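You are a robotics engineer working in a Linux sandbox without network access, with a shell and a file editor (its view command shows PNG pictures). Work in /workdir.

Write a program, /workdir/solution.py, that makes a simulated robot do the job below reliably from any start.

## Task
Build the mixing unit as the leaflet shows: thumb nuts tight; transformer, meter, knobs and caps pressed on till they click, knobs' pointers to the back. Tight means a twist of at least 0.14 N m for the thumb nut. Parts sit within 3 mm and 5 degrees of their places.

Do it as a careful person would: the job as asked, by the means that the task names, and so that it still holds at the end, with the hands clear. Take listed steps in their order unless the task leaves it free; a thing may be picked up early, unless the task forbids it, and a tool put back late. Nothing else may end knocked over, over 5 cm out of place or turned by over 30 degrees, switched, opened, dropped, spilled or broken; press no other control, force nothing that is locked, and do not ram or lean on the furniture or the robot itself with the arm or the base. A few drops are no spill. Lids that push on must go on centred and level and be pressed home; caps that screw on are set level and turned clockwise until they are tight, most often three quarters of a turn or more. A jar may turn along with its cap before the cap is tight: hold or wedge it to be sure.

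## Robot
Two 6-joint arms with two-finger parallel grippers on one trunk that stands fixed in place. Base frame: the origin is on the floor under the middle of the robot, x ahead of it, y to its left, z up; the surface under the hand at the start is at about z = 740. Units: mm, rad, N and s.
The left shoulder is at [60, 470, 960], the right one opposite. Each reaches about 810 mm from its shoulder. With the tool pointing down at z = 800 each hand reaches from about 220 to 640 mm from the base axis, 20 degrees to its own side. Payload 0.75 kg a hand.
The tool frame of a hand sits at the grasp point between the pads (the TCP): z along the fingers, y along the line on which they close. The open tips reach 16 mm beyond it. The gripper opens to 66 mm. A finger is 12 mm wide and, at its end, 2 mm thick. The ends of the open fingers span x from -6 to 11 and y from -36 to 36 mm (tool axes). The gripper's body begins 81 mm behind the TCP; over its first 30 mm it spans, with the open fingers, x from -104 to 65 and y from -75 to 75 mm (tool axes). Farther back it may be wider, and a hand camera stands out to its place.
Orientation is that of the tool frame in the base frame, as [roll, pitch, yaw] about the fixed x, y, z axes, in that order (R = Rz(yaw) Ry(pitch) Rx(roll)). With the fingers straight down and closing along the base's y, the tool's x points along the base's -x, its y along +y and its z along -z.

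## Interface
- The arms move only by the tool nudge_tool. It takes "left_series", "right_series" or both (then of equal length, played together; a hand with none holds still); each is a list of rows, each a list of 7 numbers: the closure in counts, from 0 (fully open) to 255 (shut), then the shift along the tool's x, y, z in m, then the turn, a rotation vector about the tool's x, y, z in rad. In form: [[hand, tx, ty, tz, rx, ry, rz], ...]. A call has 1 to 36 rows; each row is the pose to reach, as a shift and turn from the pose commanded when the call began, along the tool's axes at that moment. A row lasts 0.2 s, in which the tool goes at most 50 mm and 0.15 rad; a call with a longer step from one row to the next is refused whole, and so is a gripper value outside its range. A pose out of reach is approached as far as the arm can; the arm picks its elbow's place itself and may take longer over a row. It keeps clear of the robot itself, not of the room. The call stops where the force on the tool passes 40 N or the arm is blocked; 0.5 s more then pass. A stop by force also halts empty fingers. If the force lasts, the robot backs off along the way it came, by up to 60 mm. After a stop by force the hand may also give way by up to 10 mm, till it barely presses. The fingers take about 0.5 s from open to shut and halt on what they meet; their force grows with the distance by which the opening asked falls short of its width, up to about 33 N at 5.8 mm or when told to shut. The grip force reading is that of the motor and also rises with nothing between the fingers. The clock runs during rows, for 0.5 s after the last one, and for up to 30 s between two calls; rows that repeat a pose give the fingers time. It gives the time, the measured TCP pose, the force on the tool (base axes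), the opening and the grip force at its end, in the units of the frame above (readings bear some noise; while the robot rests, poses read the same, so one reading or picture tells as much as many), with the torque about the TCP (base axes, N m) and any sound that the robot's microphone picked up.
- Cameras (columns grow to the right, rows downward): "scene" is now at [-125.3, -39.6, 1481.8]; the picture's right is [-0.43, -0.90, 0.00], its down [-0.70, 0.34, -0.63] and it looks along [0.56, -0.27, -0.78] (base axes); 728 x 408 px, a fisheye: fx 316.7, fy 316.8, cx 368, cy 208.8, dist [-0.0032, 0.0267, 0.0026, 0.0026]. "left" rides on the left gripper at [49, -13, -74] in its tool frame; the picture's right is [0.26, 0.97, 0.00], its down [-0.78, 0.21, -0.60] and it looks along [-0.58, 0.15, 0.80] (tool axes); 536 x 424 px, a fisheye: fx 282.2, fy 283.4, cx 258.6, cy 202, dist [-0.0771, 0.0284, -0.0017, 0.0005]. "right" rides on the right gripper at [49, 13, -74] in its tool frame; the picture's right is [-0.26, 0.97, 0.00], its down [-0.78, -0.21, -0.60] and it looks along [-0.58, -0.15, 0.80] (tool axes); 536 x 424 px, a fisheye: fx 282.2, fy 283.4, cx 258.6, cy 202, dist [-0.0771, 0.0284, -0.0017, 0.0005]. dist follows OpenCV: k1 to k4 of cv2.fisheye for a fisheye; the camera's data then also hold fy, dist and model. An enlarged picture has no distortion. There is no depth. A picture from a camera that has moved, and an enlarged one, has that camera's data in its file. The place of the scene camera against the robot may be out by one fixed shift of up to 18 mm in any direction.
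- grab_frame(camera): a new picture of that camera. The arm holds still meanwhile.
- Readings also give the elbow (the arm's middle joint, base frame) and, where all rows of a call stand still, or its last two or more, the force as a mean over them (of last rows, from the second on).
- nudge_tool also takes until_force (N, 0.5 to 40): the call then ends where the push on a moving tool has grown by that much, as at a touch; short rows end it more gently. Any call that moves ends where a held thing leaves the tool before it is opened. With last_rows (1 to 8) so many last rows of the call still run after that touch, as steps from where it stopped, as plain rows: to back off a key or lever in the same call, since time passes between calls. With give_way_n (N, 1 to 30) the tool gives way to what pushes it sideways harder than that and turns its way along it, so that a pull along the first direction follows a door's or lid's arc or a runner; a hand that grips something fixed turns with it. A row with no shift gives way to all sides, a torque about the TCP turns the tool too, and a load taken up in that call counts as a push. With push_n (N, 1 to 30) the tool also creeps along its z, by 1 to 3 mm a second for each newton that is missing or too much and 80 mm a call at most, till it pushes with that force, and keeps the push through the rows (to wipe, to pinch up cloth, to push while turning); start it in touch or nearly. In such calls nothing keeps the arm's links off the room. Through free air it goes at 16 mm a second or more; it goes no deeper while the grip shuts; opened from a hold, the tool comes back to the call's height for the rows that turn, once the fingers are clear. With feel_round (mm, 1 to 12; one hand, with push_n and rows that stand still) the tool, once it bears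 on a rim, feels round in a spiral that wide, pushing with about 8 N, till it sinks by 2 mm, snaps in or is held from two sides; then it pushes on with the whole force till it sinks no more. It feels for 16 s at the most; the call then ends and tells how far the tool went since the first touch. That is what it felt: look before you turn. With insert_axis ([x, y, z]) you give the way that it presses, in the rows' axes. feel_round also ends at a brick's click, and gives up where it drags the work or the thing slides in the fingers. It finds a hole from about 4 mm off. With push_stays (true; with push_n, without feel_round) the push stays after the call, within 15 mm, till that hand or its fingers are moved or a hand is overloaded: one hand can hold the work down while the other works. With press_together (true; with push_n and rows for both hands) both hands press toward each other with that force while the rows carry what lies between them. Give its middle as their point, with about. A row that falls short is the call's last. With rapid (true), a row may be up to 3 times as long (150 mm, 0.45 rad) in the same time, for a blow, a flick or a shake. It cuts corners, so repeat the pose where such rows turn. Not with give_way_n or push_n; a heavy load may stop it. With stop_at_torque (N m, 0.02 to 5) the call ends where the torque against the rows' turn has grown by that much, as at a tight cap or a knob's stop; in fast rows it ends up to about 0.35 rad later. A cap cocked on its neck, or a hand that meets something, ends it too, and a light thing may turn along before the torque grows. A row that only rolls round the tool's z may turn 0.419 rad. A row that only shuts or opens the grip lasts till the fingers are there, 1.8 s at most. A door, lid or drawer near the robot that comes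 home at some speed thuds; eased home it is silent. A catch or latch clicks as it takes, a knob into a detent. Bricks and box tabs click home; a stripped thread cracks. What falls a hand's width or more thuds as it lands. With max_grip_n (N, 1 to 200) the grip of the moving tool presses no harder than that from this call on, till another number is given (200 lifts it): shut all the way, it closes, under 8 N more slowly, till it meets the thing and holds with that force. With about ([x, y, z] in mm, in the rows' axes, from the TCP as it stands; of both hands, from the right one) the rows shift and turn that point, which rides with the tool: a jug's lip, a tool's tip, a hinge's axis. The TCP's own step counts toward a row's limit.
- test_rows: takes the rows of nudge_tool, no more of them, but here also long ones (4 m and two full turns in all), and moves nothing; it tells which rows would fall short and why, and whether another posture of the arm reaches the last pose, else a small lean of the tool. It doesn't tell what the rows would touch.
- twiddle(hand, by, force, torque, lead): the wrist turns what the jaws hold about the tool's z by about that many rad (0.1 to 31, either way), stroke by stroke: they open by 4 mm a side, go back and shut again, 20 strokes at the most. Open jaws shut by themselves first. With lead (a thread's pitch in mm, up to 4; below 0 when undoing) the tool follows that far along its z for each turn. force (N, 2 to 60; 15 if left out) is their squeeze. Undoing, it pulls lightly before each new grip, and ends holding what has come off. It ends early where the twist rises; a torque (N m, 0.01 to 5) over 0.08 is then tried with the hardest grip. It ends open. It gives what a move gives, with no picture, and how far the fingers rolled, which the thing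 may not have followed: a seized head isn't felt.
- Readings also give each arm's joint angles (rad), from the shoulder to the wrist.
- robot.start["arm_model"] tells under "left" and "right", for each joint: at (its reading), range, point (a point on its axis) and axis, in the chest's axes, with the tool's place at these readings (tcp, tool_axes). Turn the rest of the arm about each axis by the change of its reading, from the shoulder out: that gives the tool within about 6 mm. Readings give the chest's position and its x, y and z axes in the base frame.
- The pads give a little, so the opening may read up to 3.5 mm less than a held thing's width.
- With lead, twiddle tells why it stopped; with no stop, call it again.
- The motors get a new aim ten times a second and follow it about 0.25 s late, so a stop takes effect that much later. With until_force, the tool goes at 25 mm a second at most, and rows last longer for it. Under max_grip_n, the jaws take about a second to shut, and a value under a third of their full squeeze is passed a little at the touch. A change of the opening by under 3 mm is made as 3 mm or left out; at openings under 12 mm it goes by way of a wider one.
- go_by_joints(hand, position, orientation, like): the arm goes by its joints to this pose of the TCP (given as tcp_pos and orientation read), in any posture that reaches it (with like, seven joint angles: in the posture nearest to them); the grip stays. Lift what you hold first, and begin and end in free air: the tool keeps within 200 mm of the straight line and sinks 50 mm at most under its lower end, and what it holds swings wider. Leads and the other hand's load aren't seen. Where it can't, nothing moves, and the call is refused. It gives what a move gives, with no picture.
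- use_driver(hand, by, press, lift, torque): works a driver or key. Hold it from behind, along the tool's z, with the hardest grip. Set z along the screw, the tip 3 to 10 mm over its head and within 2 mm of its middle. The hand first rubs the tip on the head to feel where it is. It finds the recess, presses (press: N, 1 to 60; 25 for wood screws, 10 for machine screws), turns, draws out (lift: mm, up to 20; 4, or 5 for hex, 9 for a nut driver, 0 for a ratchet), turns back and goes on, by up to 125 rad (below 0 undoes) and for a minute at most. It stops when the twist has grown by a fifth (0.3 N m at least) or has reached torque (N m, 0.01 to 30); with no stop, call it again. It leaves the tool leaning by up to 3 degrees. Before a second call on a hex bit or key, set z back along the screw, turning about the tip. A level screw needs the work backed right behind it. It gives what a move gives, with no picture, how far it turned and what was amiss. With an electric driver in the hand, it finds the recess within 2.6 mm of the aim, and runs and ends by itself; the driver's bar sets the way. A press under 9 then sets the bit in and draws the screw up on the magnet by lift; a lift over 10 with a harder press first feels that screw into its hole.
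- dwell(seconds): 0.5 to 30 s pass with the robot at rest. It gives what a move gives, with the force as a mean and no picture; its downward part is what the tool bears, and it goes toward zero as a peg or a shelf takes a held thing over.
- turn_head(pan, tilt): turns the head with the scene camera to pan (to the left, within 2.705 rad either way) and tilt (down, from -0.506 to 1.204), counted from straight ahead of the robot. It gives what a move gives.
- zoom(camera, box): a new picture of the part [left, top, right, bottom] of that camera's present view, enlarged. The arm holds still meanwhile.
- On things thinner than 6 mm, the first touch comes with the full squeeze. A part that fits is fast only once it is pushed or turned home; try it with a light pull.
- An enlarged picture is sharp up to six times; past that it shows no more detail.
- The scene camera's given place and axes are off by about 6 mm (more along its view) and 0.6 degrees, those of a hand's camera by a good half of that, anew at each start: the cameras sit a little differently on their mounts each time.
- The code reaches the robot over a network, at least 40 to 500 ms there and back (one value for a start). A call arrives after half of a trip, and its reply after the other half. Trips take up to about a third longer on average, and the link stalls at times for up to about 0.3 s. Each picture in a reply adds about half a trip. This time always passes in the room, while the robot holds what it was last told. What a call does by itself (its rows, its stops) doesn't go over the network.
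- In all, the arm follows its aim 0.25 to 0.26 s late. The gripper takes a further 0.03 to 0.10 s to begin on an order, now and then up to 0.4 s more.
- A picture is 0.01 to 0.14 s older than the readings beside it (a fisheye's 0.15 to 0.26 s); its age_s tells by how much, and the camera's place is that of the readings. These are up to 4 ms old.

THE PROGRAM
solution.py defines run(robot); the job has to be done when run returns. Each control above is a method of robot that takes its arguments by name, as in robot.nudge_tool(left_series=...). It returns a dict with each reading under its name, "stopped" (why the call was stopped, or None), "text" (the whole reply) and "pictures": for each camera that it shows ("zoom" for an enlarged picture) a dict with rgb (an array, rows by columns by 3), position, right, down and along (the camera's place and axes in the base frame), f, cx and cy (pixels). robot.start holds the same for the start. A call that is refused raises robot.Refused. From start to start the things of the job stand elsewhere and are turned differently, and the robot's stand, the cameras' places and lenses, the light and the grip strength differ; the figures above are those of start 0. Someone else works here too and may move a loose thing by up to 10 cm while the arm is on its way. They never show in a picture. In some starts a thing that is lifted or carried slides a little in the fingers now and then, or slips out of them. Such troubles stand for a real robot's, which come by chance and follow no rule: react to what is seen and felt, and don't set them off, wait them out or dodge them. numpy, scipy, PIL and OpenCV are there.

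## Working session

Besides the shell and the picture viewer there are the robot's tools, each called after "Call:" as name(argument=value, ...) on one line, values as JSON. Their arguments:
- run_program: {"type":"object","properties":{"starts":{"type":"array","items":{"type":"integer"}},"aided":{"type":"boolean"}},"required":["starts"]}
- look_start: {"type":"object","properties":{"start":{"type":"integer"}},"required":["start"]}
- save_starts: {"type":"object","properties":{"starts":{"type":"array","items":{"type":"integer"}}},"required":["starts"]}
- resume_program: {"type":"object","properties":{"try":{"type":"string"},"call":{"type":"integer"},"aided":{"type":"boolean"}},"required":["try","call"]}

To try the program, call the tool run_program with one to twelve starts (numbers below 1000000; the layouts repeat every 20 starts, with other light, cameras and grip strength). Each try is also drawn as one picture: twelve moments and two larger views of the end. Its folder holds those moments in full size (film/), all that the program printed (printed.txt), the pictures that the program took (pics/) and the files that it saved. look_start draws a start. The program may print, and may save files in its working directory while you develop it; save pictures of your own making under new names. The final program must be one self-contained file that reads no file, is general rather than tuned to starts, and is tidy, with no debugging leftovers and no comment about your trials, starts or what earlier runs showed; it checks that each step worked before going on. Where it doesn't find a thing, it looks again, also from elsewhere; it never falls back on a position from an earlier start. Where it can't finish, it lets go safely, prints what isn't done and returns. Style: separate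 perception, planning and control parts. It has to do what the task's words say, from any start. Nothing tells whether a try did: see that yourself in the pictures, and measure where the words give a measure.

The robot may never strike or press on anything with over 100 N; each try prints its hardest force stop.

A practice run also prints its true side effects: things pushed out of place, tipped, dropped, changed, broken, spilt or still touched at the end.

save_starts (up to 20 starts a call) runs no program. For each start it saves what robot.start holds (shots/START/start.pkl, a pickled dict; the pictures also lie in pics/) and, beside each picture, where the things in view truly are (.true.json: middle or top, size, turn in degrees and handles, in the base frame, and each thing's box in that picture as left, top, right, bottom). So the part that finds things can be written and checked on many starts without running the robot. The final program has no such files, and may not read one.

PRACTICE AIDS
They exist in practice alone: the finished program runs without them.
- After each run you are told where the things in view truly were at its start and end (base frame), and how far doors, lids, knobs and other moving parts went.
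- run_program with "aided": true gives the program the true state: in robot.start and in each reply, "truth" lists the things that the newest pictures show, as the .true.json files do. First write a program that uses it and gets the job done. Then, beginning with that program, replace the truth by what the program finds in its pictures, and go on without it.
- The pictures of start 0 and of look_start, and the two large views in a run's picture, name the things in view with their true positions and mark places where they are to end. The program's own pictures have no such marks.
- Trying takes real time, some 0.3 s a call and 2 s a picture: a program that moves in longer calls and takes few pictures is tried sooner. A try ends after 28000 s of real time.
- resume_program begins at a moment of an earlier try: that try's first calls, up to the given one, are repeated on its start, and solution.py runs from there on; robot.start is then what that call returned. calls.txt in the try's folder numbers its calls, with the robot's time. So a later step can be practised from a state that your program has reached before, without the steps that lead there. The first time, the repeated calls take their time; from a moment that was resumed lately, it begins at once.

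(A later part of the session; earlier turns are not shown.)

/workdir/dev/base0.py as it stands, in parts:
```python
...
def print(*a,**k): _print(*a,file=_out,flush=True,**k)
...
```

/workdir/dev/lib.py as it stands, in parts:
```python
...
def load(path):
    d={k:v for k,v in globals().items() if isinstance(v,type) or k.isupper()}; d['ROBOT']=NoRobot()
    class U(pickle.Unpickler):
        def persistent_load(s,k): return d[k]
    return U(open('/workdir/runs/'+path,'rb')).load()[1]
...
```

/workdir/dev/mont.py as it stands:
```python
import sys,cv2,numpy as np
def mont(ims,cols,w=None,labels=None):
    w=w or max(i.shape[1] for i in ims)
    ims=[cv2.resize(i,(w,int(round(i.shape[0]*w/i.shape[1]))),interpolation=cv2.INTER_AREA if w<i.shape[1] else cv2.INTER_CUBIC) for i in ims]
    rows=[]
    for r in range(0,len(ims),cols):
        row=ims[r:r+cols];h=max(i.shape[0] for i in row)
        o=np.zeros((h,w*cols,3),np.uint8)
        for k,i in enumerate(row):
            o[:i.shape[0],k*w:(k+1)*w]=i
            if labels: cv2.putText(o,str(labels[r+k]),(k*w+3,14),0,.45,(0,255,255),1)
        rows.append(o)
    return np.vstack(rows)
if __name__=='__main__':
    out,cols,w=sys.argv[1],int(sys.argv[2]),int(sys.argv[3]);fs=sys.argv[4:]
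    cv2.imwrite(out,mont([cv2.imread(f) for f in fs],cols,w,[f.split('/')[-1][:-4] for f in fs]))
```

View /tmp/r48.png

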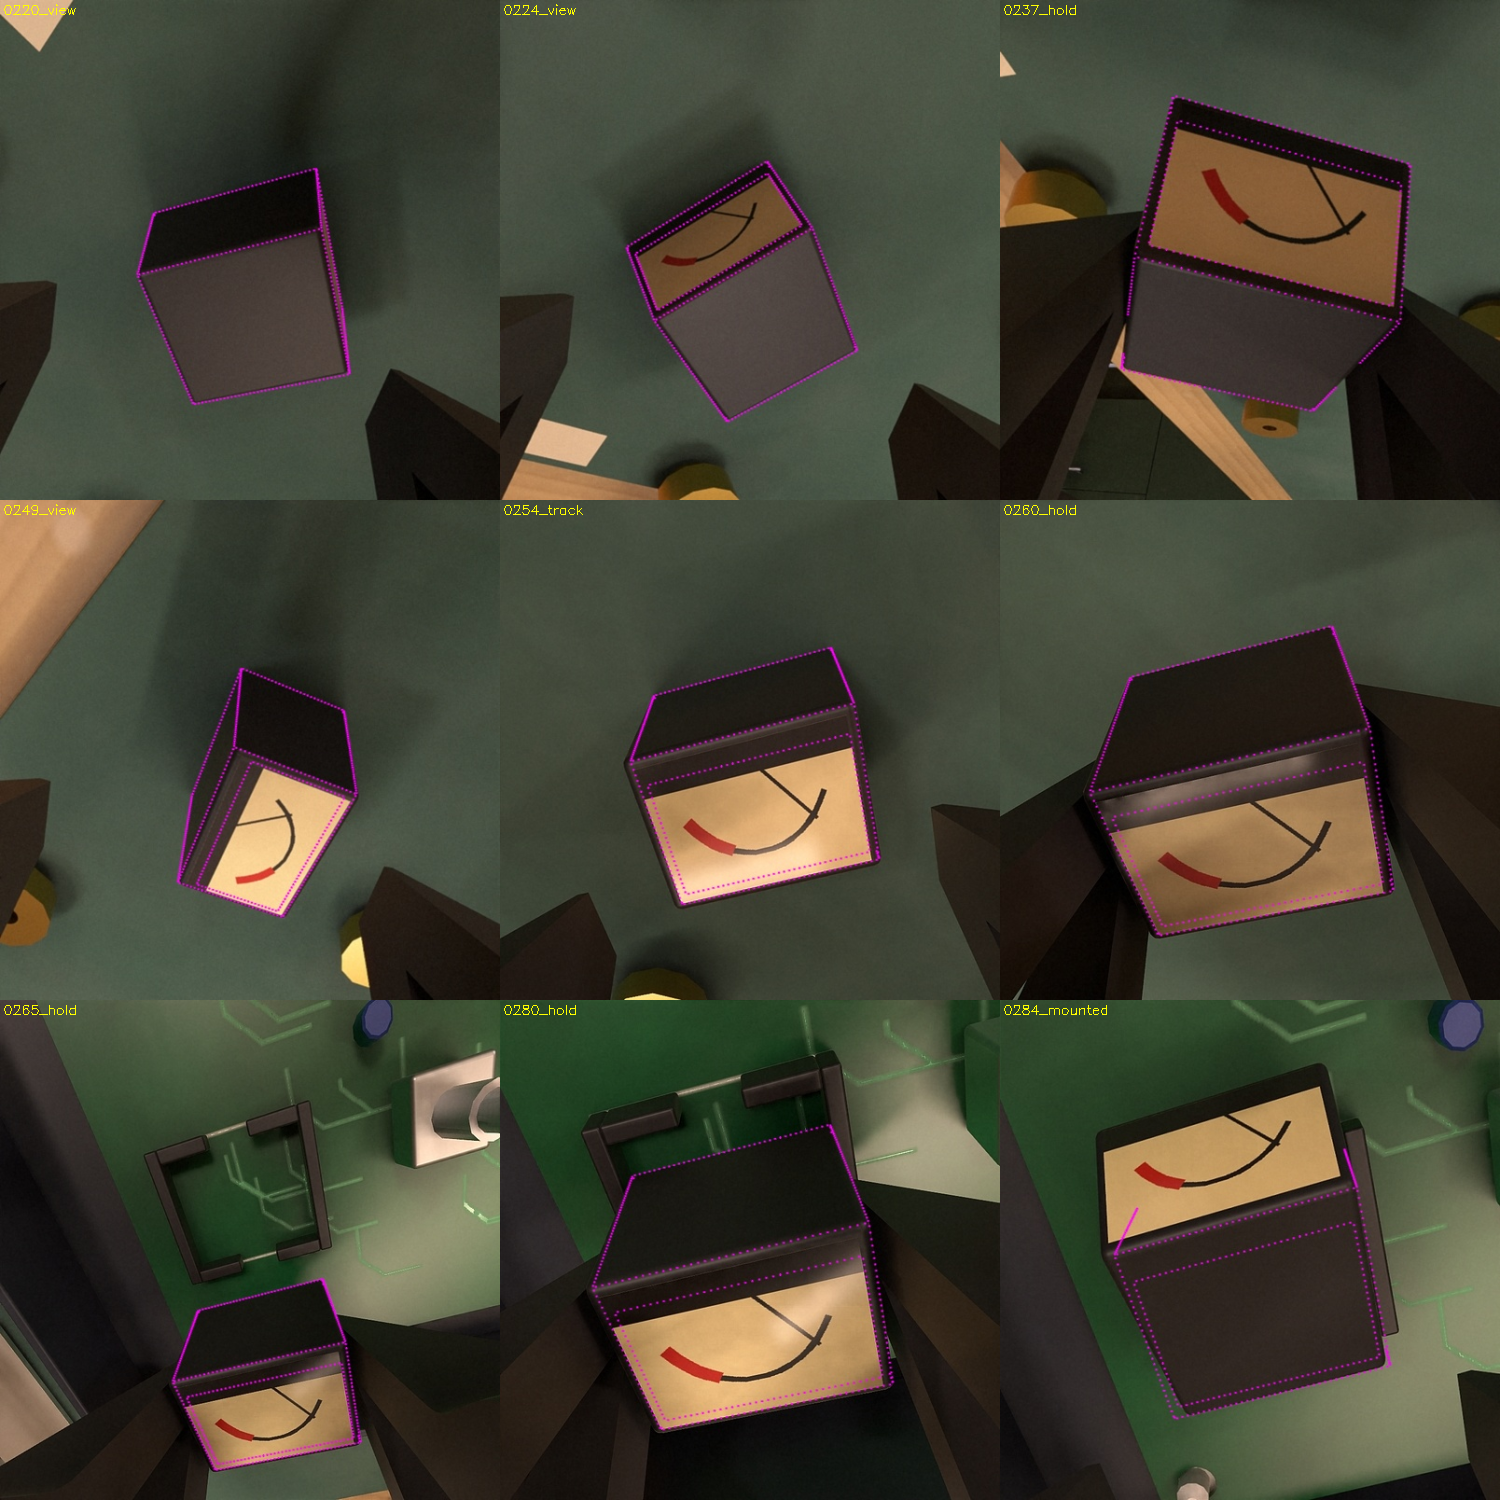

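```bash
cd /workdir; ls runs/032_start121/pics | grep png | sed -n 48,110p | tr '\n' ' '; echo; sed -n 218,226p runs/032_start121/calls.txt | cut -c1-150; ls runs/032_start121/*.ck runs/032_start135/*.ck; python3 -c "
import json,glob
for f in glob.glob('shots/1/pics/*scene.true.json'):
    for t in json.load(open(f)) if isinstance(json.load(open(f)),list) else json.load(open(f))['things']:
        if 'meter' in t['name'] or 'transf' in t['name']: print(t)
"; grep -v settle runs/032_start135/out.txt | cut -c1-200 | sed -n '/STEP 2/,$p' | head -150
```

```text
085_right.png 087_right.png 088_right.png 091_right.png 092_right.png 094_right.png 095_right.png 098_right.png 099_right.png 101_right.png 102_right.png 105_right.png 106_right.png 108_scene.png 109_zoom.png 110_zoom.png 111_zoom.png 112_zoom.png 116_right.png 117_zoom.png 119_right.png 120_zoom.png 122_right.png 123_zoom.png 127_right.png 129_right.png 130_right.png 131_right.png 133_right.png 136_right.png 137_right.png 139_right.png 140_right.png 142_right.png 143_right.png 146_right.png 147_right.png 149_right.png 150_right.png 152_right.png 153_right.png 156_right.png 157_right.png 160_right.png 166_right.png 169_right.png 175_right.png 178_right.png 184_right.png 188_right.png 195_right.png 197_right.png 199_right.png 202_right.png 210_right.png 213_right.png 218_right.png 224_right.png 227_right.png 232_right.png 235_right.png 241_right.png 245_left.png 
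218 283.0 s grab_frame
219 283.1 s grab_frame
220 283.2 s zoom
221 286.1 s go_by_joints
222 286.2 s grab_frame
223 286.3 s grab_frame
224 286.4 s zoom
225 288.2 s go_by_joints
226 290.2 s nudge_tool
runs/032_start121/s0.ck
runs/032_start121/s1.ck
runs/032_start121/s2.ck
runs/032_start135/s0.ck
runs/032_start135/s1.ck
runs/032_start135/s2.ck
runs/032_start135/s3.ck
runs/032_start135/s4.ck
{'name': 'copper transformer', 'centre': [443.0, 221.0, 751.0], 'size': [22.0, 22.0, 24.0], 'yaw': 2.0, 'tilt': 90, 'foot_top_z': [736.0, 766.0], 'box': [296, 205, 305, 213]}
{'name': 'level meter', 'centre': [358.0, 116.0, 760.0], 'size': [32.0, 24.0, 34.0], 'yaw': 151.0, 'tilt': 90, 'foot_top_z': [748.0, 772.0], 'box': [324, 223, 341, 240]}
[95 146s] STEP 2 the board
[95 146s] case needs 114
[98 149s]     sight case 0.87 419 [-1.26  1.43  1.51 13.49  2.45  5.66]
[103 159s]     sight case 0.45 394 [ 1.17 -9.84  0.56 -4.48  2.81  3.73]
[103 159s]     sight case 0.45 347 [ -1.33 -11.43   0.49  -4.18   2.17  24.77]
[103 159s] TROUBLE the case is not where it was
[110 187s]    refound case 0.78 [ 10.95  -5.55  -0.     0.01   0.06 -76.26]
[110 187s]    refound board 0.82 [-0.17 -0.15 -0.02  0.01  0.05  0.16]
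[110 187s]    refound panel 0.98 [-0.21 -0.16 -0.01  0.03  0.01  0.07]
[110 192s] parts [('blue fader cap', [316.0, -371.0, 756.0], 0), ('red fader cap', [370.0, -559.0, 756.0], 0), ('blue gain knob', [429.0, -391.0, 756.0], 0), ('red gain knob', [413.0, -522.0, 756.0], 
[110 192s] case needs 36
[113 203s]     sight case 0.88 393 [-0.57  1.37  0.78  3.21  1.71  1.93]
[118 208s]     sight case 0.88 457 [  6.59  -4.09  -0.32   5.2    1.21 -36.49]
[118 208s] case needs 21
[121 210s]     sight case 0.88 405 [-0.32  0.51  0.83  6.58  1.11  0.92]
[126 214s]     sight case 0.9 420 [  5.1   -1.84   1.     7.24   1.39 -18.87]
[126 214s] case needs 18
[129 216s]     sight case 0.89 406 [-0.19 -0.06  0.83  6.67  0.88 -0.13]
[134 221s]     sight case 0.9 418 [  3.73  -1.67   0.69   6.36   0.98 -10.46]
[134 221s] near [-29.69 -60.15] 0.00011459665254114654
[138 225s]     sight board 0.81 1049 [-0.35 -0.5   0.05 -2.87  4.31 -1.23]
[140 227s]     at grip [ 0.49  0.22  2.34  0.88 -4.98  1.82]
[143 230s]     hold 0.81 [ 0.14 -0.12  0.19  3.09  1.55  3.2 ] 11.6
[146 234s]     put [-2.92  0.54 -0.69  5.81 12.01  5.79]
[148 235s] grip 1.186920033437411 24.000000000257366
[152 239s]     sight board 0.78 1020 [ 0.45  1.69  0.46 -0.9  -7.38  4.93]
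[154 240s]     at grip [-0.02 -0.05  2.14  0.78  1.79  2.38]
[157 243s]     hold 0.76 [-0.6  -0.18 -1.47  4.63 -3.48  0.41] 15.5
[159 245s]     hold 0.77 [-0.05 -0.02 -0.06  1.06  0.25 -0.99] 15.5
[161 249s]     hold 0.76 [ 0.01  0.02 -0.01 -0.63  2.47 -0.11] 15.5
[161 249s]     sight case 0.84 227 [ 0.09  0.09  0.74 -0.67  5.71 -4.06]
[163 252s]     hold 0.78 [ 0.11  0.02 -0.12  1.06 -1.12  0.07] 15.5
[163 253s]     sight case 0.84 404 [ 0.98 -0.11  1.11 10.07  3.8  -4.67]
[171 260s]     hold 0.68 [-0.34 -0.01  0.12  0.07 -3.72 -2.8 ] 15.5
[171 260s]    dip (0, 0) [-1.17 -0.45  0.63 -9.47  7.81  6.01] [0.0, -1.6, -2.4]
[173 263s]     hold 0.69 [ 0.01 -0.03 -0.01  0.82 -4.79 -1.37] 15.5
[173 263s]    sunk [-0.43  0.24 -0.46 -4.87  1.53  2.06]
[175 265s] CHECKPOINT s2 call 175
[175 265s] STEP 3 the meter at [ 28. -74.]
[175 265s] case needs 18
[178 268s]     sight case 0.91 462 [-0.85  0.42  0.36  2.61  2.81  5.59]
[183 274s]     sight case 0.91 503 [ 4.19 -1.16  0.49  6.22 -0.05 -5.68]
[183 274s] case needs 15
[186 276s]     sight case 0.9 479 [ 0.08 -0.16  0.47  3.69  2.9  -1.08]
[191 281s]     sight case 0.92 519 [ 5.    0.15  0.69  9.17 -3.4  -1.82]
[191 281s] case needs 15
[194 283s]     sight case 0.9 467 [-0.83 -1.08  0.45  3.04  3.45 -0.85]
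[199 289s]     sight case 0.91 551 [ 4.35 -0.16  0.54  7.32 -1.15 -0.08]
[202 294s] parts [('blue fader cap', [316.0, -371.0, 756.0], 0), ('red fader cap', [370.0, -559.0, 756.0], 0), ('blue gain knob', [429.0, -391.0, 756.0], 0), ('red gain knob', [413.0, -522.0, 756.0], 
[205 301s]     view right ('meter', 0.59, 31, array([ 393.1, -611.2,  759.4]), 126, 54, 0)
[208 307s]     view right ('thumb nut', 0.71, 46, array([ 421.3, -639.4,  751.4]), 82, 21, 99)
[211 314s] parts [('blue fader cap', [316.0, -371.0, 756.0], 0), ('red fader cap', [370.0, -559.0, 756.0], 0), ('blue gain knob', [429.0, -391.0, 756.0], 0), ('red gain knob', [413.0, -522.0, 756.0], 
[214 322s]     view right ('transformer', 0.54, 25, array([ 379.4, -640.1,  753. ]), 74, 8, 99)
[217 329s]     view right ('meter', 0.57, 38, array([ 414.7, -633. ,  755.1]), 82, 46, 0)
[220 334s]     view right ('transformer', 0.77, 54, array([ 425.5, -640. ,  751.1]), 99, 40, 99)
[223 339s] parts [('blue fader cap', [316.0, -371.0, 756.0], 0), ('red fader cap', [370.0, -559.0, 756.0], 0), ('blue gain knob', [429.0, -391.0, 756.0], 0), ('red gain knob', [413.0, -522.0, 756.0], 
[227 347s]     view right ('meter', 0.52, 38, array([ 605.8, -597.5,  758.9]), 87, 32, 0)
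[230 352s] parts [('blue fader cap', [316.0, -371.0, 756.0], 0), ('red fader cap', [370.0, -559.0, 756.0], 0), ('blue gain knob', [429.0, -391.0, 756.0], 0), ('red gain knob', [413.0, -522.0, 756.0], 
[234 359s]     view right ('meter', 0.42, 12, array([ 245.5, -325. ,  758. ]), 94, 0, 0)
[238 363s] parts [('blue fader cap', [316.0, -371.0, 756.0], 0), ('red fader cap', [370.0, -559.0, 756.0], 0), ('blue gain knob', [429.0, -391.0, 756.0], 0), ('red gain knob', [413.0, -522.0, 756.0], 
[242 370s]     view right ('meter', 0.52, 44, array([ 264.9, -191.3,  752.1]), 92, 23, 14)
[245 373s] parts [('blue fader cap', [316.0, -371.0, 756.0], 0), ('red fader cap', [370.0, -559.0, 756.0], 0), ('blue gain knob', [429.0, -391.0, 756.0], 0), ('red gain knob', [413.0, -522.0, 756.0], 
[249 376s] parts [('blue fader cap', [316.0, -371.0, 756.0], 0), ('red fader cap', [370.0, -559.0, 756.0], 0), ('blue gain knob', [429.0, -391.0, 756.0], 0), ('red gain knob', [413.0, -522.0, 756.0], 
[253 383s]     view right ('meter', 0.48, 69, array([ 256.9, -255. ,  751.2]), 88, 56, 74)
[258 387s] parts [('blue fader cap', [316.0, -371.0, 756.0], 0), ('red fader cap', [370.0, -559.0, 756.0], 0), ('blue gain knob', [429.0, -391.0, 756.0], 0), ('red gain knob', [413.0, -522.0, 756.0], 
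[262 391s] parts [('blue fader cap', [316.0, -371.0, 756.0], 0), ('red fader cap', [370.0, -559.0, 756.0], 0), ('blue gain knob', [429.0, -391.0, 756.0], 0), ('red gain knob', [413.0, -522.0, 756.0], 
[266 398s]     view right ('meter', 0.42, 49, array([ 257.1, -279.3,  756.6]), 96, 47, 60)
[271 402s] parts [('blue fader cap', [316.0, -371.0, 756.0], 0), ('red fader cap', [370.0, -559.0, 756.0], 0), ('blue gain knob', [429.0, -391.0, 756.0], 0), ('red gain knob', [413.0, -522.0, 756.0], 
[275 406s] parts [('blue fader cap', [316.0, -371.0, 756.0], 0), ('red fader cap', [370.0, -559.0, 756.0], 0), ('blue gain knob', [429.0, -391.0, 756.0], 0), ('red gain knob', [413.0, -522.0, 756.0], 
[279 412s]     view right ('meter', 0.27, -14, array([ 477.9, -239.3,  766. ]), 87, 20, 0)
[282 417s] parts [('blue fader cap', [316.0, -371.0, 756.0], 0), ('red fader cap', [370.0, -559.0, 756.0], 0), ('blue gain knob', [429.0, -391.0, 756.0], 0), ('red gain knob', [413.0, -522.0, 756.0], 
[287 429s]     view right ('transformer', 0.73, 39, array([ 280.2, -311.2,  755. ]), 58, 44, 99)
[293 437s] parts [('blue fader cap', [316.0, -371.0, 756.0], 0), ('red fader cap', [370.0, -559.0, 756.0], 0), ('blue gain knob', [429.0, -391.0, 756.0], 0), ('red gain knob', [413.0, -522.0, 756.0], 
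[297 448s]     view right ('meter', 0.37, 43, array([245.1, -66.3, 760.6]), 7, 50, 77)
[304 460s]     view left ('transformer', 0.88, 84, array([421.4, 106.4, 759.8]), 0, 50, 99)
[310 467s]    refound case 0.81 [ 0.22 -1.34 -0.   -0.01  0.01 -3.85]
[310 468s]    refound panel 0.98 [-0.14 -0.05 -0.01  0.03  0.01 -0.03]
[310 473s] parts [('blue fader cap', [316.0, -371.0, 756.0], 0), ('red fader cap', [370.0, -559.0, 756.0], 0), ('blue gain knob', [429.0, -391.0, 756.0], 0), ('red gain knob', [413.0, -522.0, 756.0], 
[315 486s]     view left ('yellow fader cap', 0.57, 50, array([302.3, 229. , 754.2]), 105, 11, 99)
[319 496s]     view left ('meter', 0.52, 64, array([317.8, 272. , 760.3]), 92, 15, 74)
[324 503s] parts [('blue fader cap', [316.0, -371.0, 756.0], 0), ('red fader cap', [370.0, -559.0, 756.0], 0), ('blue gain knob', [429.0, -391.0, 756.0], 0), ('red gain knob', [413.0, -522.0, 756.0], 
[328 506s] parts [('blue fader cap', [316.0, -371.0, 756.0], 0), ('red fader cap', [370.0, -559.0, 756.0], 0), ('blue gain knob', [429.0, -391.0, 756.0], 0), ('red gain knob', [413.0, -522.0, 756.0], 
[331 512s] parts [('blue fader cap', [316.0, -371.0, 756.0], 0), ('red fader cap', [370.0, -559.0, 756.0], 0), ('blue gain knob', [429.0, -391.0, 756.0], 0), ('red gain knob', [413.0, -522.0, 756.0], 
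[334 521s]     view right ('transformer', 0.43, 19, array([ 360.8, -605.6,  751.6]), 82, 7, 99)
[337 531s]     view right ('meter', 0.58, 39, array([ 413.2, -633.8,  754.7]), 81, 42, 0)
[341 537s] parts [('blue fader cap', [316.0, -371.0, 756.0], 0), ('red fader cap', [370.0, -559.0, 756.0], 0), ('blue gain knob', [429.0, -391.0, 756.0], 0), ('red gain knob', [413.0, -522.0, 756.0], 
[346 545s]     view left ('transformer', 0.88, 82, array([421.6, 106.2, 760. ]), 1, 43, 99)
[350 551s] parts [('blue fader cap', [316.0, -371.0, 756.0], 0), ('red fader cap', [370.0, -559.0, 756.0], 0), ('blue gain knob', [429.0, -391.0, 756.0], 0), ('red gain knob', [413.0, -522.0, 756.0], 
[354 557s]     view left ('meter', 0.52, 62, array([238.1,  86.1, 759.4]), 3, 36, 70)
[358 563s]     view left ('meter', 0.47, 47, array([237.9, 138.3, 758. ]), 6, 34, 66)
[363 570s] parts [('blue fader cap', [316.0, -371.0, 756.0], 0), ('red fader cap', [370.0, -559.0, 756.0], 0), ('blue gain knob', [429.0, -391.0, 756.0], 0), ('red gain knob', [413.0, -522.0, 756.0], 
[366 578s]     view right ('meter', 0.49, 30, array([ 610.8, -598.2,  758.1]), 86, 29, 0)
[371 585s] parts [('blue fader cap', [316.0, -371.0, 756.0], 0), ('red fader cap', [370.0, -559.0, 756.0], 0), ('blue gain knob', [429.0, -391.0, 756.0], 0), ('red gain knob', [413.0, -522.0, 756.0], 
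[375 592s]     view left ('master knob', 0.6, 36, array([501.3, -58.5, 762. ]), 90, 34, 0)
[378 597s] parts [('blue fader cap', [316.0, -371.0, 756.0], 0), ('red fader cap', [370.0, -559.0, 756.0], 0), ('blue gain knob', [429.0, -391.0, 756.0], 0), ('red gain knob', [413.0, -522.0, 756.0], 
[382 605s]     view left ('meter', 0.52, 68, array([317.7, 271.9, 759.9]), 90, 13, 73)
[382 605s] TROUBLE no meter is to be seen
[389 613s]    refound case 0.81 [-0.    0.    0.   -0.01  0.01  0.02]
[389 613s]    refound panel 0.98 [ 0.    0.   -0.01  0.03  0.01 -0.  ]
[389 616s] parts [('blue fader cap', [316.0, -371.0, 756.0], 0), ('red fader cap', [370.0, -559.0, 756.0], 0), ('blue gain knob', [429.0, -391.0, 756.0], 0), ('red gain knob', [413.0, -522.0, 756.0], 
[389 616s] case needs 12
[392 620s]     sight case 0.9 507 [-0.81  1.17  0.64  5.65  2.26  4.55]
[397 626s]     sight case 0.91 542 [ 3.33 -0.56  0.67  7.6  -0.21 -2.98]
[397 626s] case needs 12
[400 628s]     sight case 0.9 480 [-0.21 -0.31  0.37  4.44  1.77 -1.94]
[405 635s]     sight case 0.9 545 [ 3.29 -0.5   0.4   7.13 -2.11 -1.99]
[405 635s] case needs 12
[408 637s]     sight case 0.89 471 [-0.09 -0.55 -0.11 -0.56  4.21 -2.57]
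[413 643s]     sight case 0.9 490 [ 2.71 -0.1   0.15  3.37  1.81  0.78]
[417 648s]     view left ('meter', 0.93, 92, array([353.2, 334. , 751.2]), 92, 52, 0)
[417 648s] relay meter left 5.37 [2, 0] [325.61  40.3  759.7 ] 6.123233995736766e-17
[422 652s]     track 0.88 [ -0.    -0.52  -0.68   8.43 -10.41   3.8 ]
[424 654s]     at grip [ 1.62 -0.34  2.55 -0.18 -4.57 -0.62]
[428 657s]     hold 0.9 [ -0.31  -0.1   -0.23  -4.32 -44.33   3.68] 31.0
[432 662s]     put [-2.18  2.3   0.   10.61  5.39  1.43]
[439 667s]     view left ('meter', 0.88, 99, array([334.2,  30.5, 759.4]), 92, 18, 0)
[439 668s] relay meter left 4.2 [2, 0] [325.61  40.3  759.7 ] 6.123233995736766e-17
[444 671s]     track 0.91 [ -0.02   0.12  -0.92  -7.2  -16.4    4.48]
[446 673s]     at grip [ 0.31 -0.25  1.38 -1.35 -0.39  3.32]
[451 677s]     hold 0.9 [ -0.56  -0.    -0.44 -28.23 -11.88   8.93] 31.0
[454 680s]     put [-0.92  3.06 -0.72 12.38  0.75  2.89]
[461 685s]     view left ('meter', 0.88, 103, array([335.5,  30.9, 759. ]), 90, 19, 0)
[461 685s] relay meter left 4.19 [1, 0] [325.61  40.3  759.7 ] 6.123233995736766e-17
[466 689s]     track 0.93 [-0.15  0.11  0.07  3.14 11.62 -2.11]
[469 691s]     at grip [ 0.35  0.39 -0.34 -3.71 -4.18  1.08]
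[474 697s]     hold 0.86 [ -0.75  -0.14   0.23   7.48 -13.06  -1.99] 31.0
[477 700s]     put [-1.23  4.75 -0.15 16.04  7.58  1.21]
[484 706s]     view left ('meter', 0.85, 92, array([334.7,  33.1, 759.4]), 90, 11, 0)
[488 710s]     view left ('meter', 0.9, 160, array([334.4,  32.9, 759.8]), 90, 64, 77)
[488 711s] relay meter left 4.21 [0, 0] [320.39  31.26 759.7 ] 6.123233995736766e-17
[493 715s]     track 0.93 [ 0.15  0.13 -0.58 11.71  7.18 -7.78]
[497 717s]     at grip [ 0.5  -0.48 -0.23  8.83  5.8  -2.97]
[501 721s]     hold 0.85 [ -0.56  -0.08  -0.14  -0.3  -10.15  -5.85] 31.0
[504 724s]     put [-2.63  3.89 -0.35 13.79  7.6   3.07]
[511 730s]     view left ('meter', 0.71, 110, array([334. ,  31.9, 759.2]), 90, 3, 63)
[515 735s]     view left ('meter', 0.86, 157, array([333.6,  31.8, 758.7]), 90, 66, 78)
[515 735s] relay meter left 2.43 [26, 50] [338.18  31.63 750.54] 0.9702957262759965
[519 739s]     track 0.95 [ 0.02  0.16  2.5  12.23 11.15  1.85]
[521 741s]     at grip [ 0.19  0.25  2.04 -0.5   0.94 -3.03]
[525 745s]     hold 0.83 [-0.17 -0.55  0.64 32.4  24.47 18.89] 31.0
[530 750s]     put [-1.31  0.97 -0.42  8.21  2.66 -8.46]
[538 758s]     view left ('meter', 0.79, 144, array([336.5,  32.9, 765.1]), 1, 72, 78)
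[538 758s] fit meter 0.24 12
[544 765s]     track 0.75 [-1.38 -0.19  0.38 14.72  8.82  9.85]
[546 766s]     at grip [ 0.3  -0.22  1.18  5.21 -2.51 -0.05]
[551 772s]     hold 0.61 [  1.45   0.02   0.99  -4.49 -14.82  19.52] 31.0
[557 777s]     hold 0.56 [ -0.57   0.14   1.43 -16.61  20.71 -21.15] 31.0
[557 778s]     sight case 0.88 827 [ 0.25 -0.35  0.24 -0.36  4.61 -1.18]
[557 778s]     seat 0.88 473 [0.29 0.05 0.48] [0.03 0.02 0.08]
[564 786s]    dip (0, 0) sunk 2.37 [-0.86 -0.81  5.13 -1.92 12.71 -6.01] [-1.6, -1.9, 0.3]
```

```bash
cd /workdir; grep -v -E "settle|\] parts|refound|sight case 0.[89]|case needs" runs/032_start135/out.txt | cut -c1-200 | sed -n '/^\[564 /,$p' | head -130
```

```text
[564 786s]    dip (0, 0) sunk 2.37 [-0.86 -0.81  5.13 -1.92 12.71 -6.01] [-1.6, -1.9, 0.3]
[565 788s]    sunk [-0.1  -0.34  0.03  1.39  8.92  0.52]
[566 792s]    press 8 [ 0.   -0.01 -0.96  0.82 -1.22  4.13] [0.3, -0.6, 0.2] 0
[567 795s]    >> nudge_tool heard: snap
[567 795s]    press 15 [ 0.33  0.19 -1.96  2.51 -2.38 -7.53] [1.8, 0.5, -1.2] 1
[571 799s]    mounted meter [0.65, 0.67, 0.53] [ -1.26   1.27   1.9   19.47  39.25 -14.94] [([387.0, -235.0, 779.0], [762.0, 796.0], -100.0, 0)]
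[571 799s] CHECKPOINT s3 call 571
[571 799s] STEP 4 the transformer at [58. 26.]
[595 824s] relay transformer right 3.77 [40, 50] [ 358.25 -454.83  750.34] 0.9702957262759965
[601 829s]     track 0.52 [  4.5   -8.77  -0.01   0.24   5.95 -49.32]
[601 829s] TROUBLE the transformer is not where it was
[636 870s]     view right ('transformer', 0.63, 36, array([ 423.2, -640. ,  752.2]), 109, 27, 99)
[636 871s] relay transformer left 0.6 [1, 0] [336.92  27.74 748.  ] 1.0
[642 878s]     track 0.8 [-0.39 -0.31 -0.12 -1.29  7.25 -6.29]
[644 879s]     at grip [ 0.94 -1.34  1.56 -2.55 -1.17  1.39]
[649 884s]     hold 0.91 [-0.38  0.09  0.3  -1.73  7.36  0.02] 20.8
[653 888s]     put [-1.83  2.51 -0.66  9.22  7.2  -2.67]
[659 893s]     view left ('transformer', 0.88, 83, array([334. ,  30.6, 760. ]), 0, 46, 99)
[659 893s] fit transformer 0.48 0
[666 900s]     track 0.84 [-0.81 -0.4   0.17 -1.86 -1.64 -2.87]
[669 902s]     at grip [-0.25 -0.18 -1.02 -2.06 -1.83  0.52]
[674 907s]     hold 0.88 [ 1.34 -0.1   0.06 -2.66  1.58 -0.  ] 20.5
[680 914s]     hold 0.88 [ 0.05 -0.   -0.17  3.01 -3.91  0.01] 20.5
[680 914s]     seat 0.84 591 [0.15 0.21 0.07] [0.02 0.02 0.09]
[684 920s]    dip (0, 0) sunk -0.38 [ 0.6  -0.27  7.18 -2.81 -1.45 -4.42] [-0.3, -0.5, 1.2]
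[689 926s]     hold 0.86 [-0.02 -0.14 -0.31 30.94 -7.56  0.07] 20.1
[689 926s]     seat 0.82 635 [ 0.04 -0.11 -0.12] [0.02 0.02 0.08]
[695 934s]    dip (0, 0) sunk -0.37 [0.77 0.01 7.17 3.39 1.66 4.27] [-1.1, -1.2, 0.0]
[697 937s]    dip (0.9, 0) sunk -0.36 [ 1.72  0.47  7.16  5.88 -0.34  5.22] [0.0, -0.8, 4.8]
[701 942s]    dip (-0.9, 0) sunk 3.43 [-1.93 -1.01  3.37 -2.48 18.12  4.31] [-1.0, -0.5, -1.0]
[702 945s]    sunk [-1.89 -1.03  1.44  0.72 13.02  3.11]
[703 948s]    press 8 [ 0.6   0.59  1.45  3.86 -2.29 -0.13] [-2.1, -1.1, 1.6] 0
[704 952s]    >> nudge_tool heard: snap
[704 952s]    press 15 [ 0.4   0.5  -0.06  1.05 -1.67 -2.07] [0.1, 0.8, 4.7] 1
[707 956s]     sight case 0.76 970 [-1.29 -1.16  0.73  1.15  7.16  4.58]
[708 957s]    mounted transformer [0.86, 0.85, 0.87] [  0.1    0.     3.57 -15.43 -11.36   0.1 ] [([432.0, -141.0, 774.0], [762.0, 786.0], -140.0, 0)]
[708 957s] TROUBLE the transformer has not gone home
[731 987s]     sight case 0.77 641 [ 3.78 -0.42  1.79  6.83 -3.7   0.53]
[742 998s]     sight case 0.73 991 [ 0.17 -1.44  0.16  4.51  2.7  -3.97]
[743 999s]    mounted transformer [0.91, 0.91, 0.91] [-0.51 -0.14  0.84 -4.62 10.36  0.06] [([432.0, -142.0, 774.0], [762.0, 786.0], -140.0, 0)]
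[748 1005s]    press 8 [ 0.29  0.3   2.53  0.01 -2.04  1.93] [-3.0, -3.6, 0.2] 0
[749 1008s]    press 15 [-0.6  -0.7   2.03 -1.01 -1.09  2.89] [-0.8, -0.1, -0.1] 0
[750 1011s]    press 22 [ 0.2  -0.21  1.94  2.01 -4.09  2.82] [-0.3, -0.2, -0.2] 0
[751 1014s]    press 29 [ 0.71  0.18  1.75  6.03 -5.09  2.77] [-0.1, -0.7, 0.1] 0
[752 1017s]    >> nudge_tool stopped in row 7 (right hand): the force on the tool passed its limit at 44 N (the readings are from after the stop); the commanded pose is now the measured one
[752 1017s]    press 35 [ 0.1   1.07  1.95  7.05 -7.08  4.74] [-0.6, -0.8, -0.3] 0
[755 1019s]     sight case 0.79 1042 [ 0.25 -0.28  0.32  6.25  1.73  1.26]
[756 1020s]    mounted transformer [0.86, 0.87, 0.86] [ 0.21  0.54  0.46 13.34 -6.9  -0.07] [([432.0, -142.0, 774.0], [762.0, 786.0], -140.0, 0)]
[756 1020s] CHECKPOINT s4 call 756
[756 1020s] STEP 5 the panel
[772 1037s]     sight case 0.79 614 [ 0.96 -0.8  -0.36  7.94  6.63 -2.71]
[772 1037s] grip 0.09009515634275213 5.672282172948948
[776 1040s]     sight panel 0.99 551 [ 0.09  0.32 -0.2  -2.08  2.    1.25]
[778 1041s]     at grip [ 0.75 -0.73  2.01 -3.28 -2.53  2.16]
[781 1047s]     hold 0.49 [  6.11  -2.02  -2.94 120.17  14.23  56.59] 9.6
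[783 1051s]     hold 0.25 [ -0.65  -1.9    0.65 -12.12 -44.64  14.31] 7.6
[783 1051s] TROUBLE the panel is not in the hand as it should be
[785 1054s]     hold 0.32 [  1.1    1.44  -2.74 -70.09  30.89 -56.46] 7.6
[785 1054s] TROUBLE the panel is not in the hand as it should be
[787 1057s]     hold 0.25 [ -1.35  -1.23   0.23 -10.06 -28.73  14.41] 7.6
[787 1057s] TROUBLE the panel is not in the hand as it should be
[789 1060s]     hold 0.25 [ -1.37  -1.68   0.1  -12.65 -25.48  13.77] 7.6
[789 1060s] TROUBLE the panel is not in the hand as it should be
[791 1063s]     hold 0.29 [  2.42   2.12   0.72 -49.1   49.59 -67.18] 7.6
[791 1063s] TROUBLE the panel is not in the hand as it should be
[793 1069s]     hold 0.27 [-4.27 -0.91 -0.4  -1.16 -3.68  9.28] 7.6
[793 1069s] TROUBLE the panel is not in the hand as it should be
[796 1074s]     hold 0.28 [ -6.09  -1.14   1.5  -22.34  -3.39 -17.63] 7.6
[796 1074s] TROUBLE the panel is not in the hand as it should be
[798 1077s]     hold 0.26 [ -1.86  -2.05   0.62 -14.05 -35.82  14.69] 7.6
[798 1077s] TROUBLE the panel is not in the hand as it should be
[800 1080s]     hold 0.28 [ -6.07  -1.12   1.86 -23.34  -3.52 -16.92] 7.6
[800 1080s] TROUBLE the panel is not in the hand as it should be
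[802 1084s]     hold 0.28 [ -4.1   -1.33   1.01 -19.63 -10.32 -10.63] 7.6
[802 1084s] TROUBLE the panel is not in the hand as it should be
[802 1084s] END 5
```

```bash
cd /workdir; cd runs/032_start135/ov; python3 /workdir/dev/mont.py /tmp/r49.png 3 536 0776_sight.jpg 0781_hold.jpg 0783_hold.jpg 0785_hold.jpg 0708_mounted.jpg 0743_mounted.jpg 0208_view.jpg 0220_view.jpg 0601_track.jpg; ls ..
```

```text
calls.txt
film
film.png
out.txt
ov
pics
printed.txt
s0.ck
s1.ck
s2.ck
s3.ck
s4.ck
solution.py
```

View /tmp/r49.png

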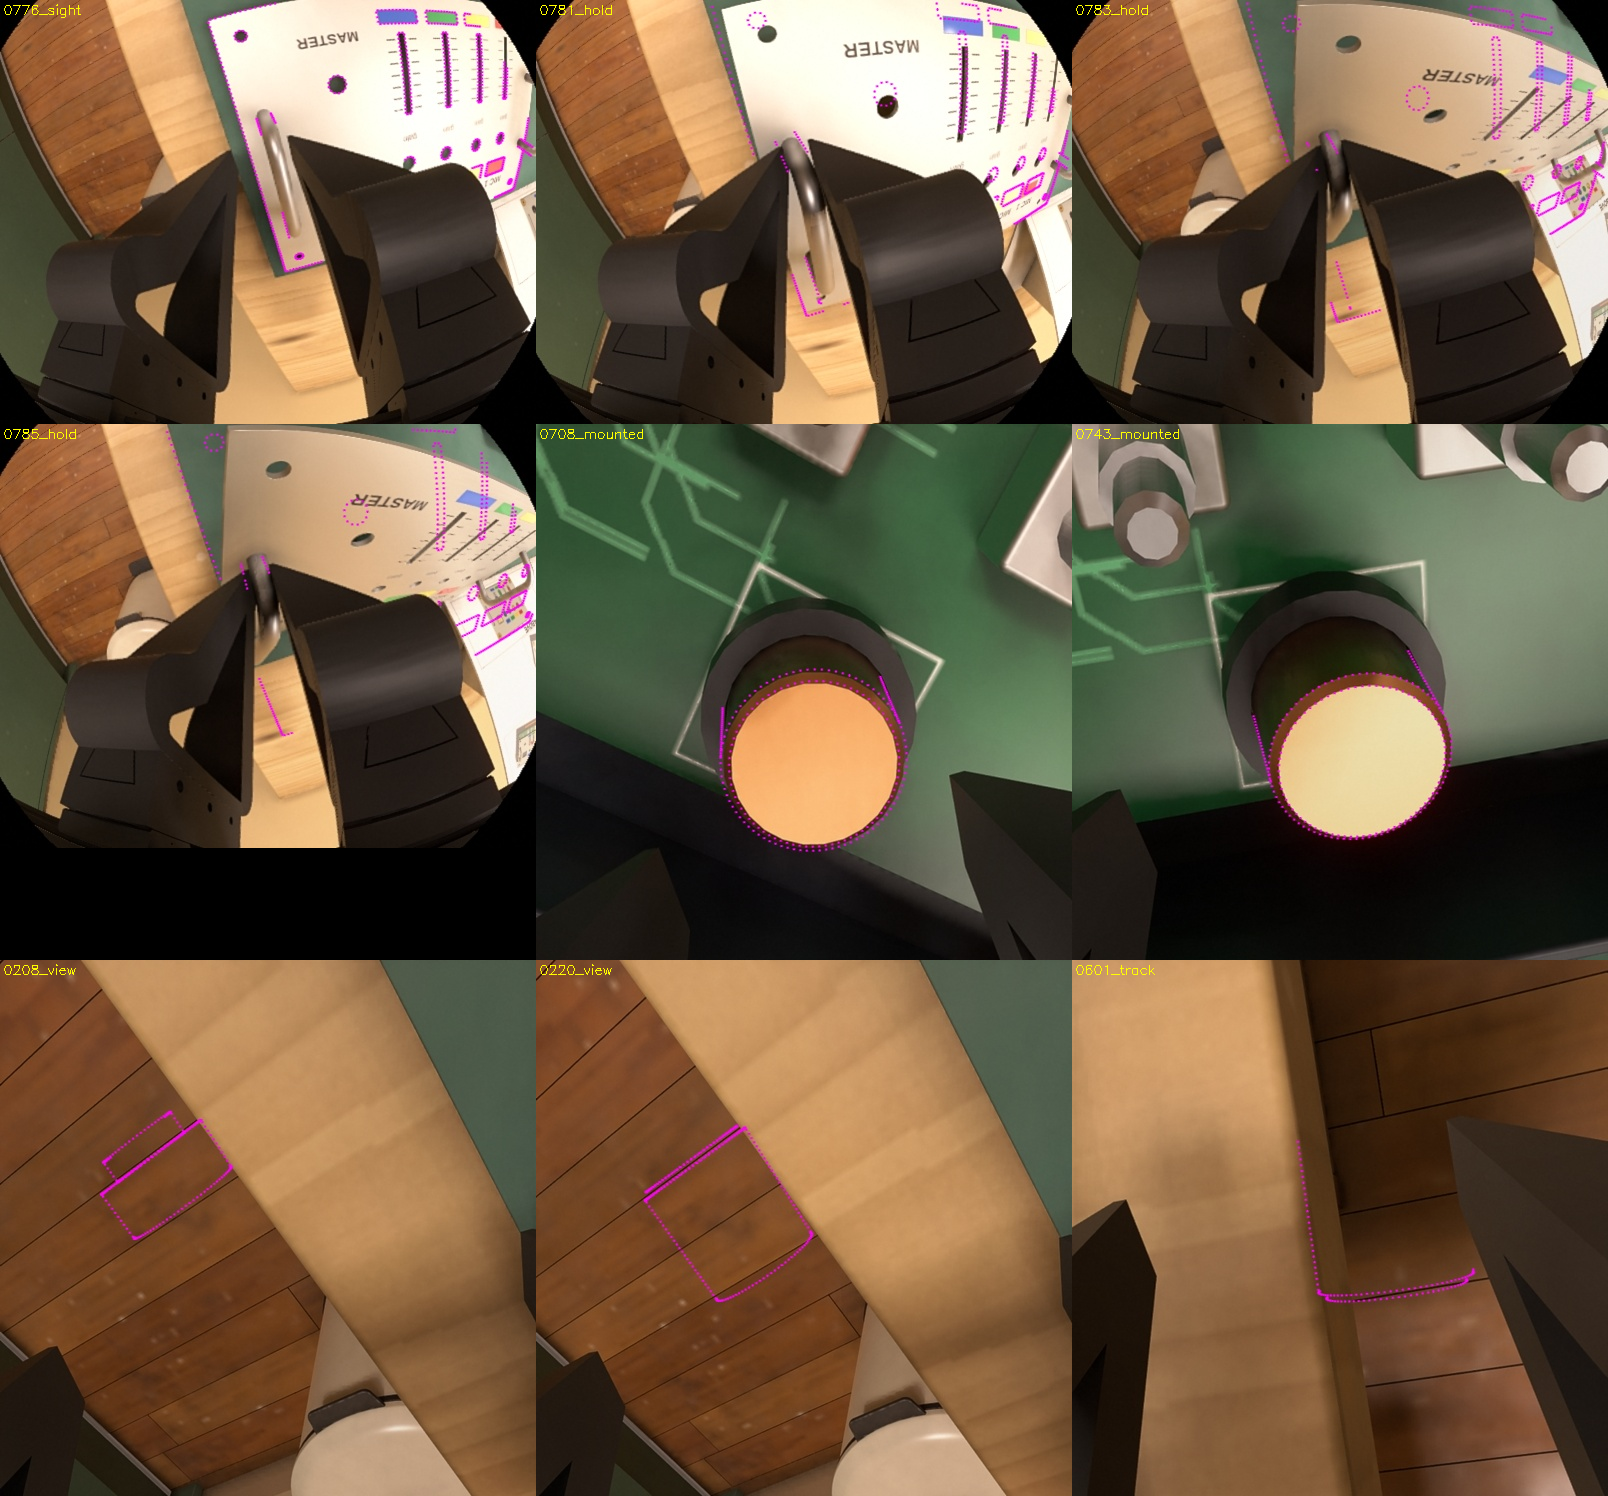

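```bash
cd /workdir; ls runs/032_start135/film; sed -n 776,786p runs/032_start135/calls.txt | cut -c1-200; grep -h -E "hold|at grip" runs/02[3-6]_start106/out.txt | cut -c1-150 | head -30; cd runs/032_start135/film; python3 /workdir/dev/mont.py /tmp/r50.png 2 800 $(ls | tail -4)
```

```text
00_0s.png
01_52s.png
02_94s.png
03_138s.png
04_204s.png
05_288s.png
06_404s.png
07_553s.png
08_720s.png
09_815s.png
10_951s.png
11_1061s.png
776 1037.4 s grab_frame
777 1039.3 s nudge_tool
778 1040.7 s nudge_tool
779 1042.1 s nudge_tool
780 1043.9 s nudge_tool
781 1044.0 s grab_frame
782 1046.2 s nudge_tool
783 1046.3 s grab_frame
784 1047.8 s nudge_tool
785 1047.9 s grab_frame
786 1049.4 s nudge_tool
[458 5s]     at grip [-0.24  0.84 -0.95  5.52  1.55  0.78]
[461 9s]     hold 0.93 [ 0.3  -0.59 -0.34 21.01 26.87 -8.63] 8.3
[463 11s]     hold 0.96 [-0.03 -0.06  0.18 -1.09  1.13  0.01] 8.3
[465 15s]     hold 0.97 [ 0.03 -0.01 -0.31  2.39  1.19 -0.04] 8.3
[467 17s]     hold 0.96 [ 0.01 -0.02  0.04 -0.28  0.85  0.51] 8.3
[472 22s]     hold 0.96 [ 0.02  0.08 -0.07 -5.66 20.24  2.46] 8.3
[475 25s]     hold 0.97 [ 0.05 -0.07  0.08  5.72 10.03 -1.49] 8.3
[479 29s]     hold 0.93 [  0.05   0.25  -0.16 -34.15  30.61  17.19] 7.8
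[482 36s]     hold 0.35 [ -2.77  -0.81  -0.47  16.54 -39.45   6.62] 7.6
[484 38s]     hold 0.32 [ 4.19  0.8  -0.73 42.28 -5.52  4.48] 7.6
[459 6s]     at grip [ 0.88 -0.96  0.08 -7.56 -2.58  0.25]
[462 10s]     hold 0.93 [ -0.05  -0.7   -0.37  17.51  35.26 -14.75] 8.3
[464 12s]     hold 0.95 [-0.05 -0.02  0.18 -0.49  0.82 -0.2 ] 8.3
[466 16s]     hold 0.96 [ 0.01 -0.03 -0.17  1.33  2.43 -0.14] 8.3
[468 18s]     hold 0.96 [ 0.01  0.   -0.02  0.53  0.21  0.26] 8.3
[478 27s]     hold 0.95 [ 0.04  0.09 -0.23 -0.7  11.04  0.75] 8.3
[481 30s]     hold 0.95 [ 0.05 -0.07  0.28 -1.3   4.27 -0.53] 8.3
[483 32s]     hold 0.96 [-0.01 -0.02  0.06 -0.34  1.62 -0.82] 8.3
[493 40s]     hold 0.95 [ 0.    0.04 -0.14  1.98  3.03  2.74] 8.3
[496 43s]     hold 0.94 [ 0.05 -0.02  0.13  0.02  2.2  -0.37] 8.3
[498 45s]     hold 0.96 [-0.02 -0.01  0.03 -0.09  1.01 -0.39] 8.3
[508 53s]     hold 0.94 [ 0.11  0.02 -0.02 -5.15 18.09 -0.54] 8.3
[511 56s]     hold 0.95 [ 0.03  0.    0.07 -0.01  1.1  -1.96] 8.3
[513 57s]     hold 0.95 [ 0.   -0.02  0.    0.15  1.33 -0.73] 8.3
[520 62s]     hold 0.91 [-0.04  0.04  0.03 -8.04 -3.57  6.01] 8.1
[523 65s]     hold 0.94 [ 0.12 -0.    0.    3.38 10.75 -9.24] 8.3
[525 67s]     hold 0.96 [-0.02 -0.01 -0.04  0.46  1.61 -1.38] 8.3
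[535 74s]     hold 0.92 [ -0.02   0.04   0.05 -10.25  -0.75   3.99] 8.1
[538 76s]     hold 0.94 [ 0.1  -0.01  0.02  2.94 10.52 -9.26] 8.1
[540 78s]     hold 0.96 [-0.01 -0.   -0.04  0.65  1.66 -1.23] 8.3
```

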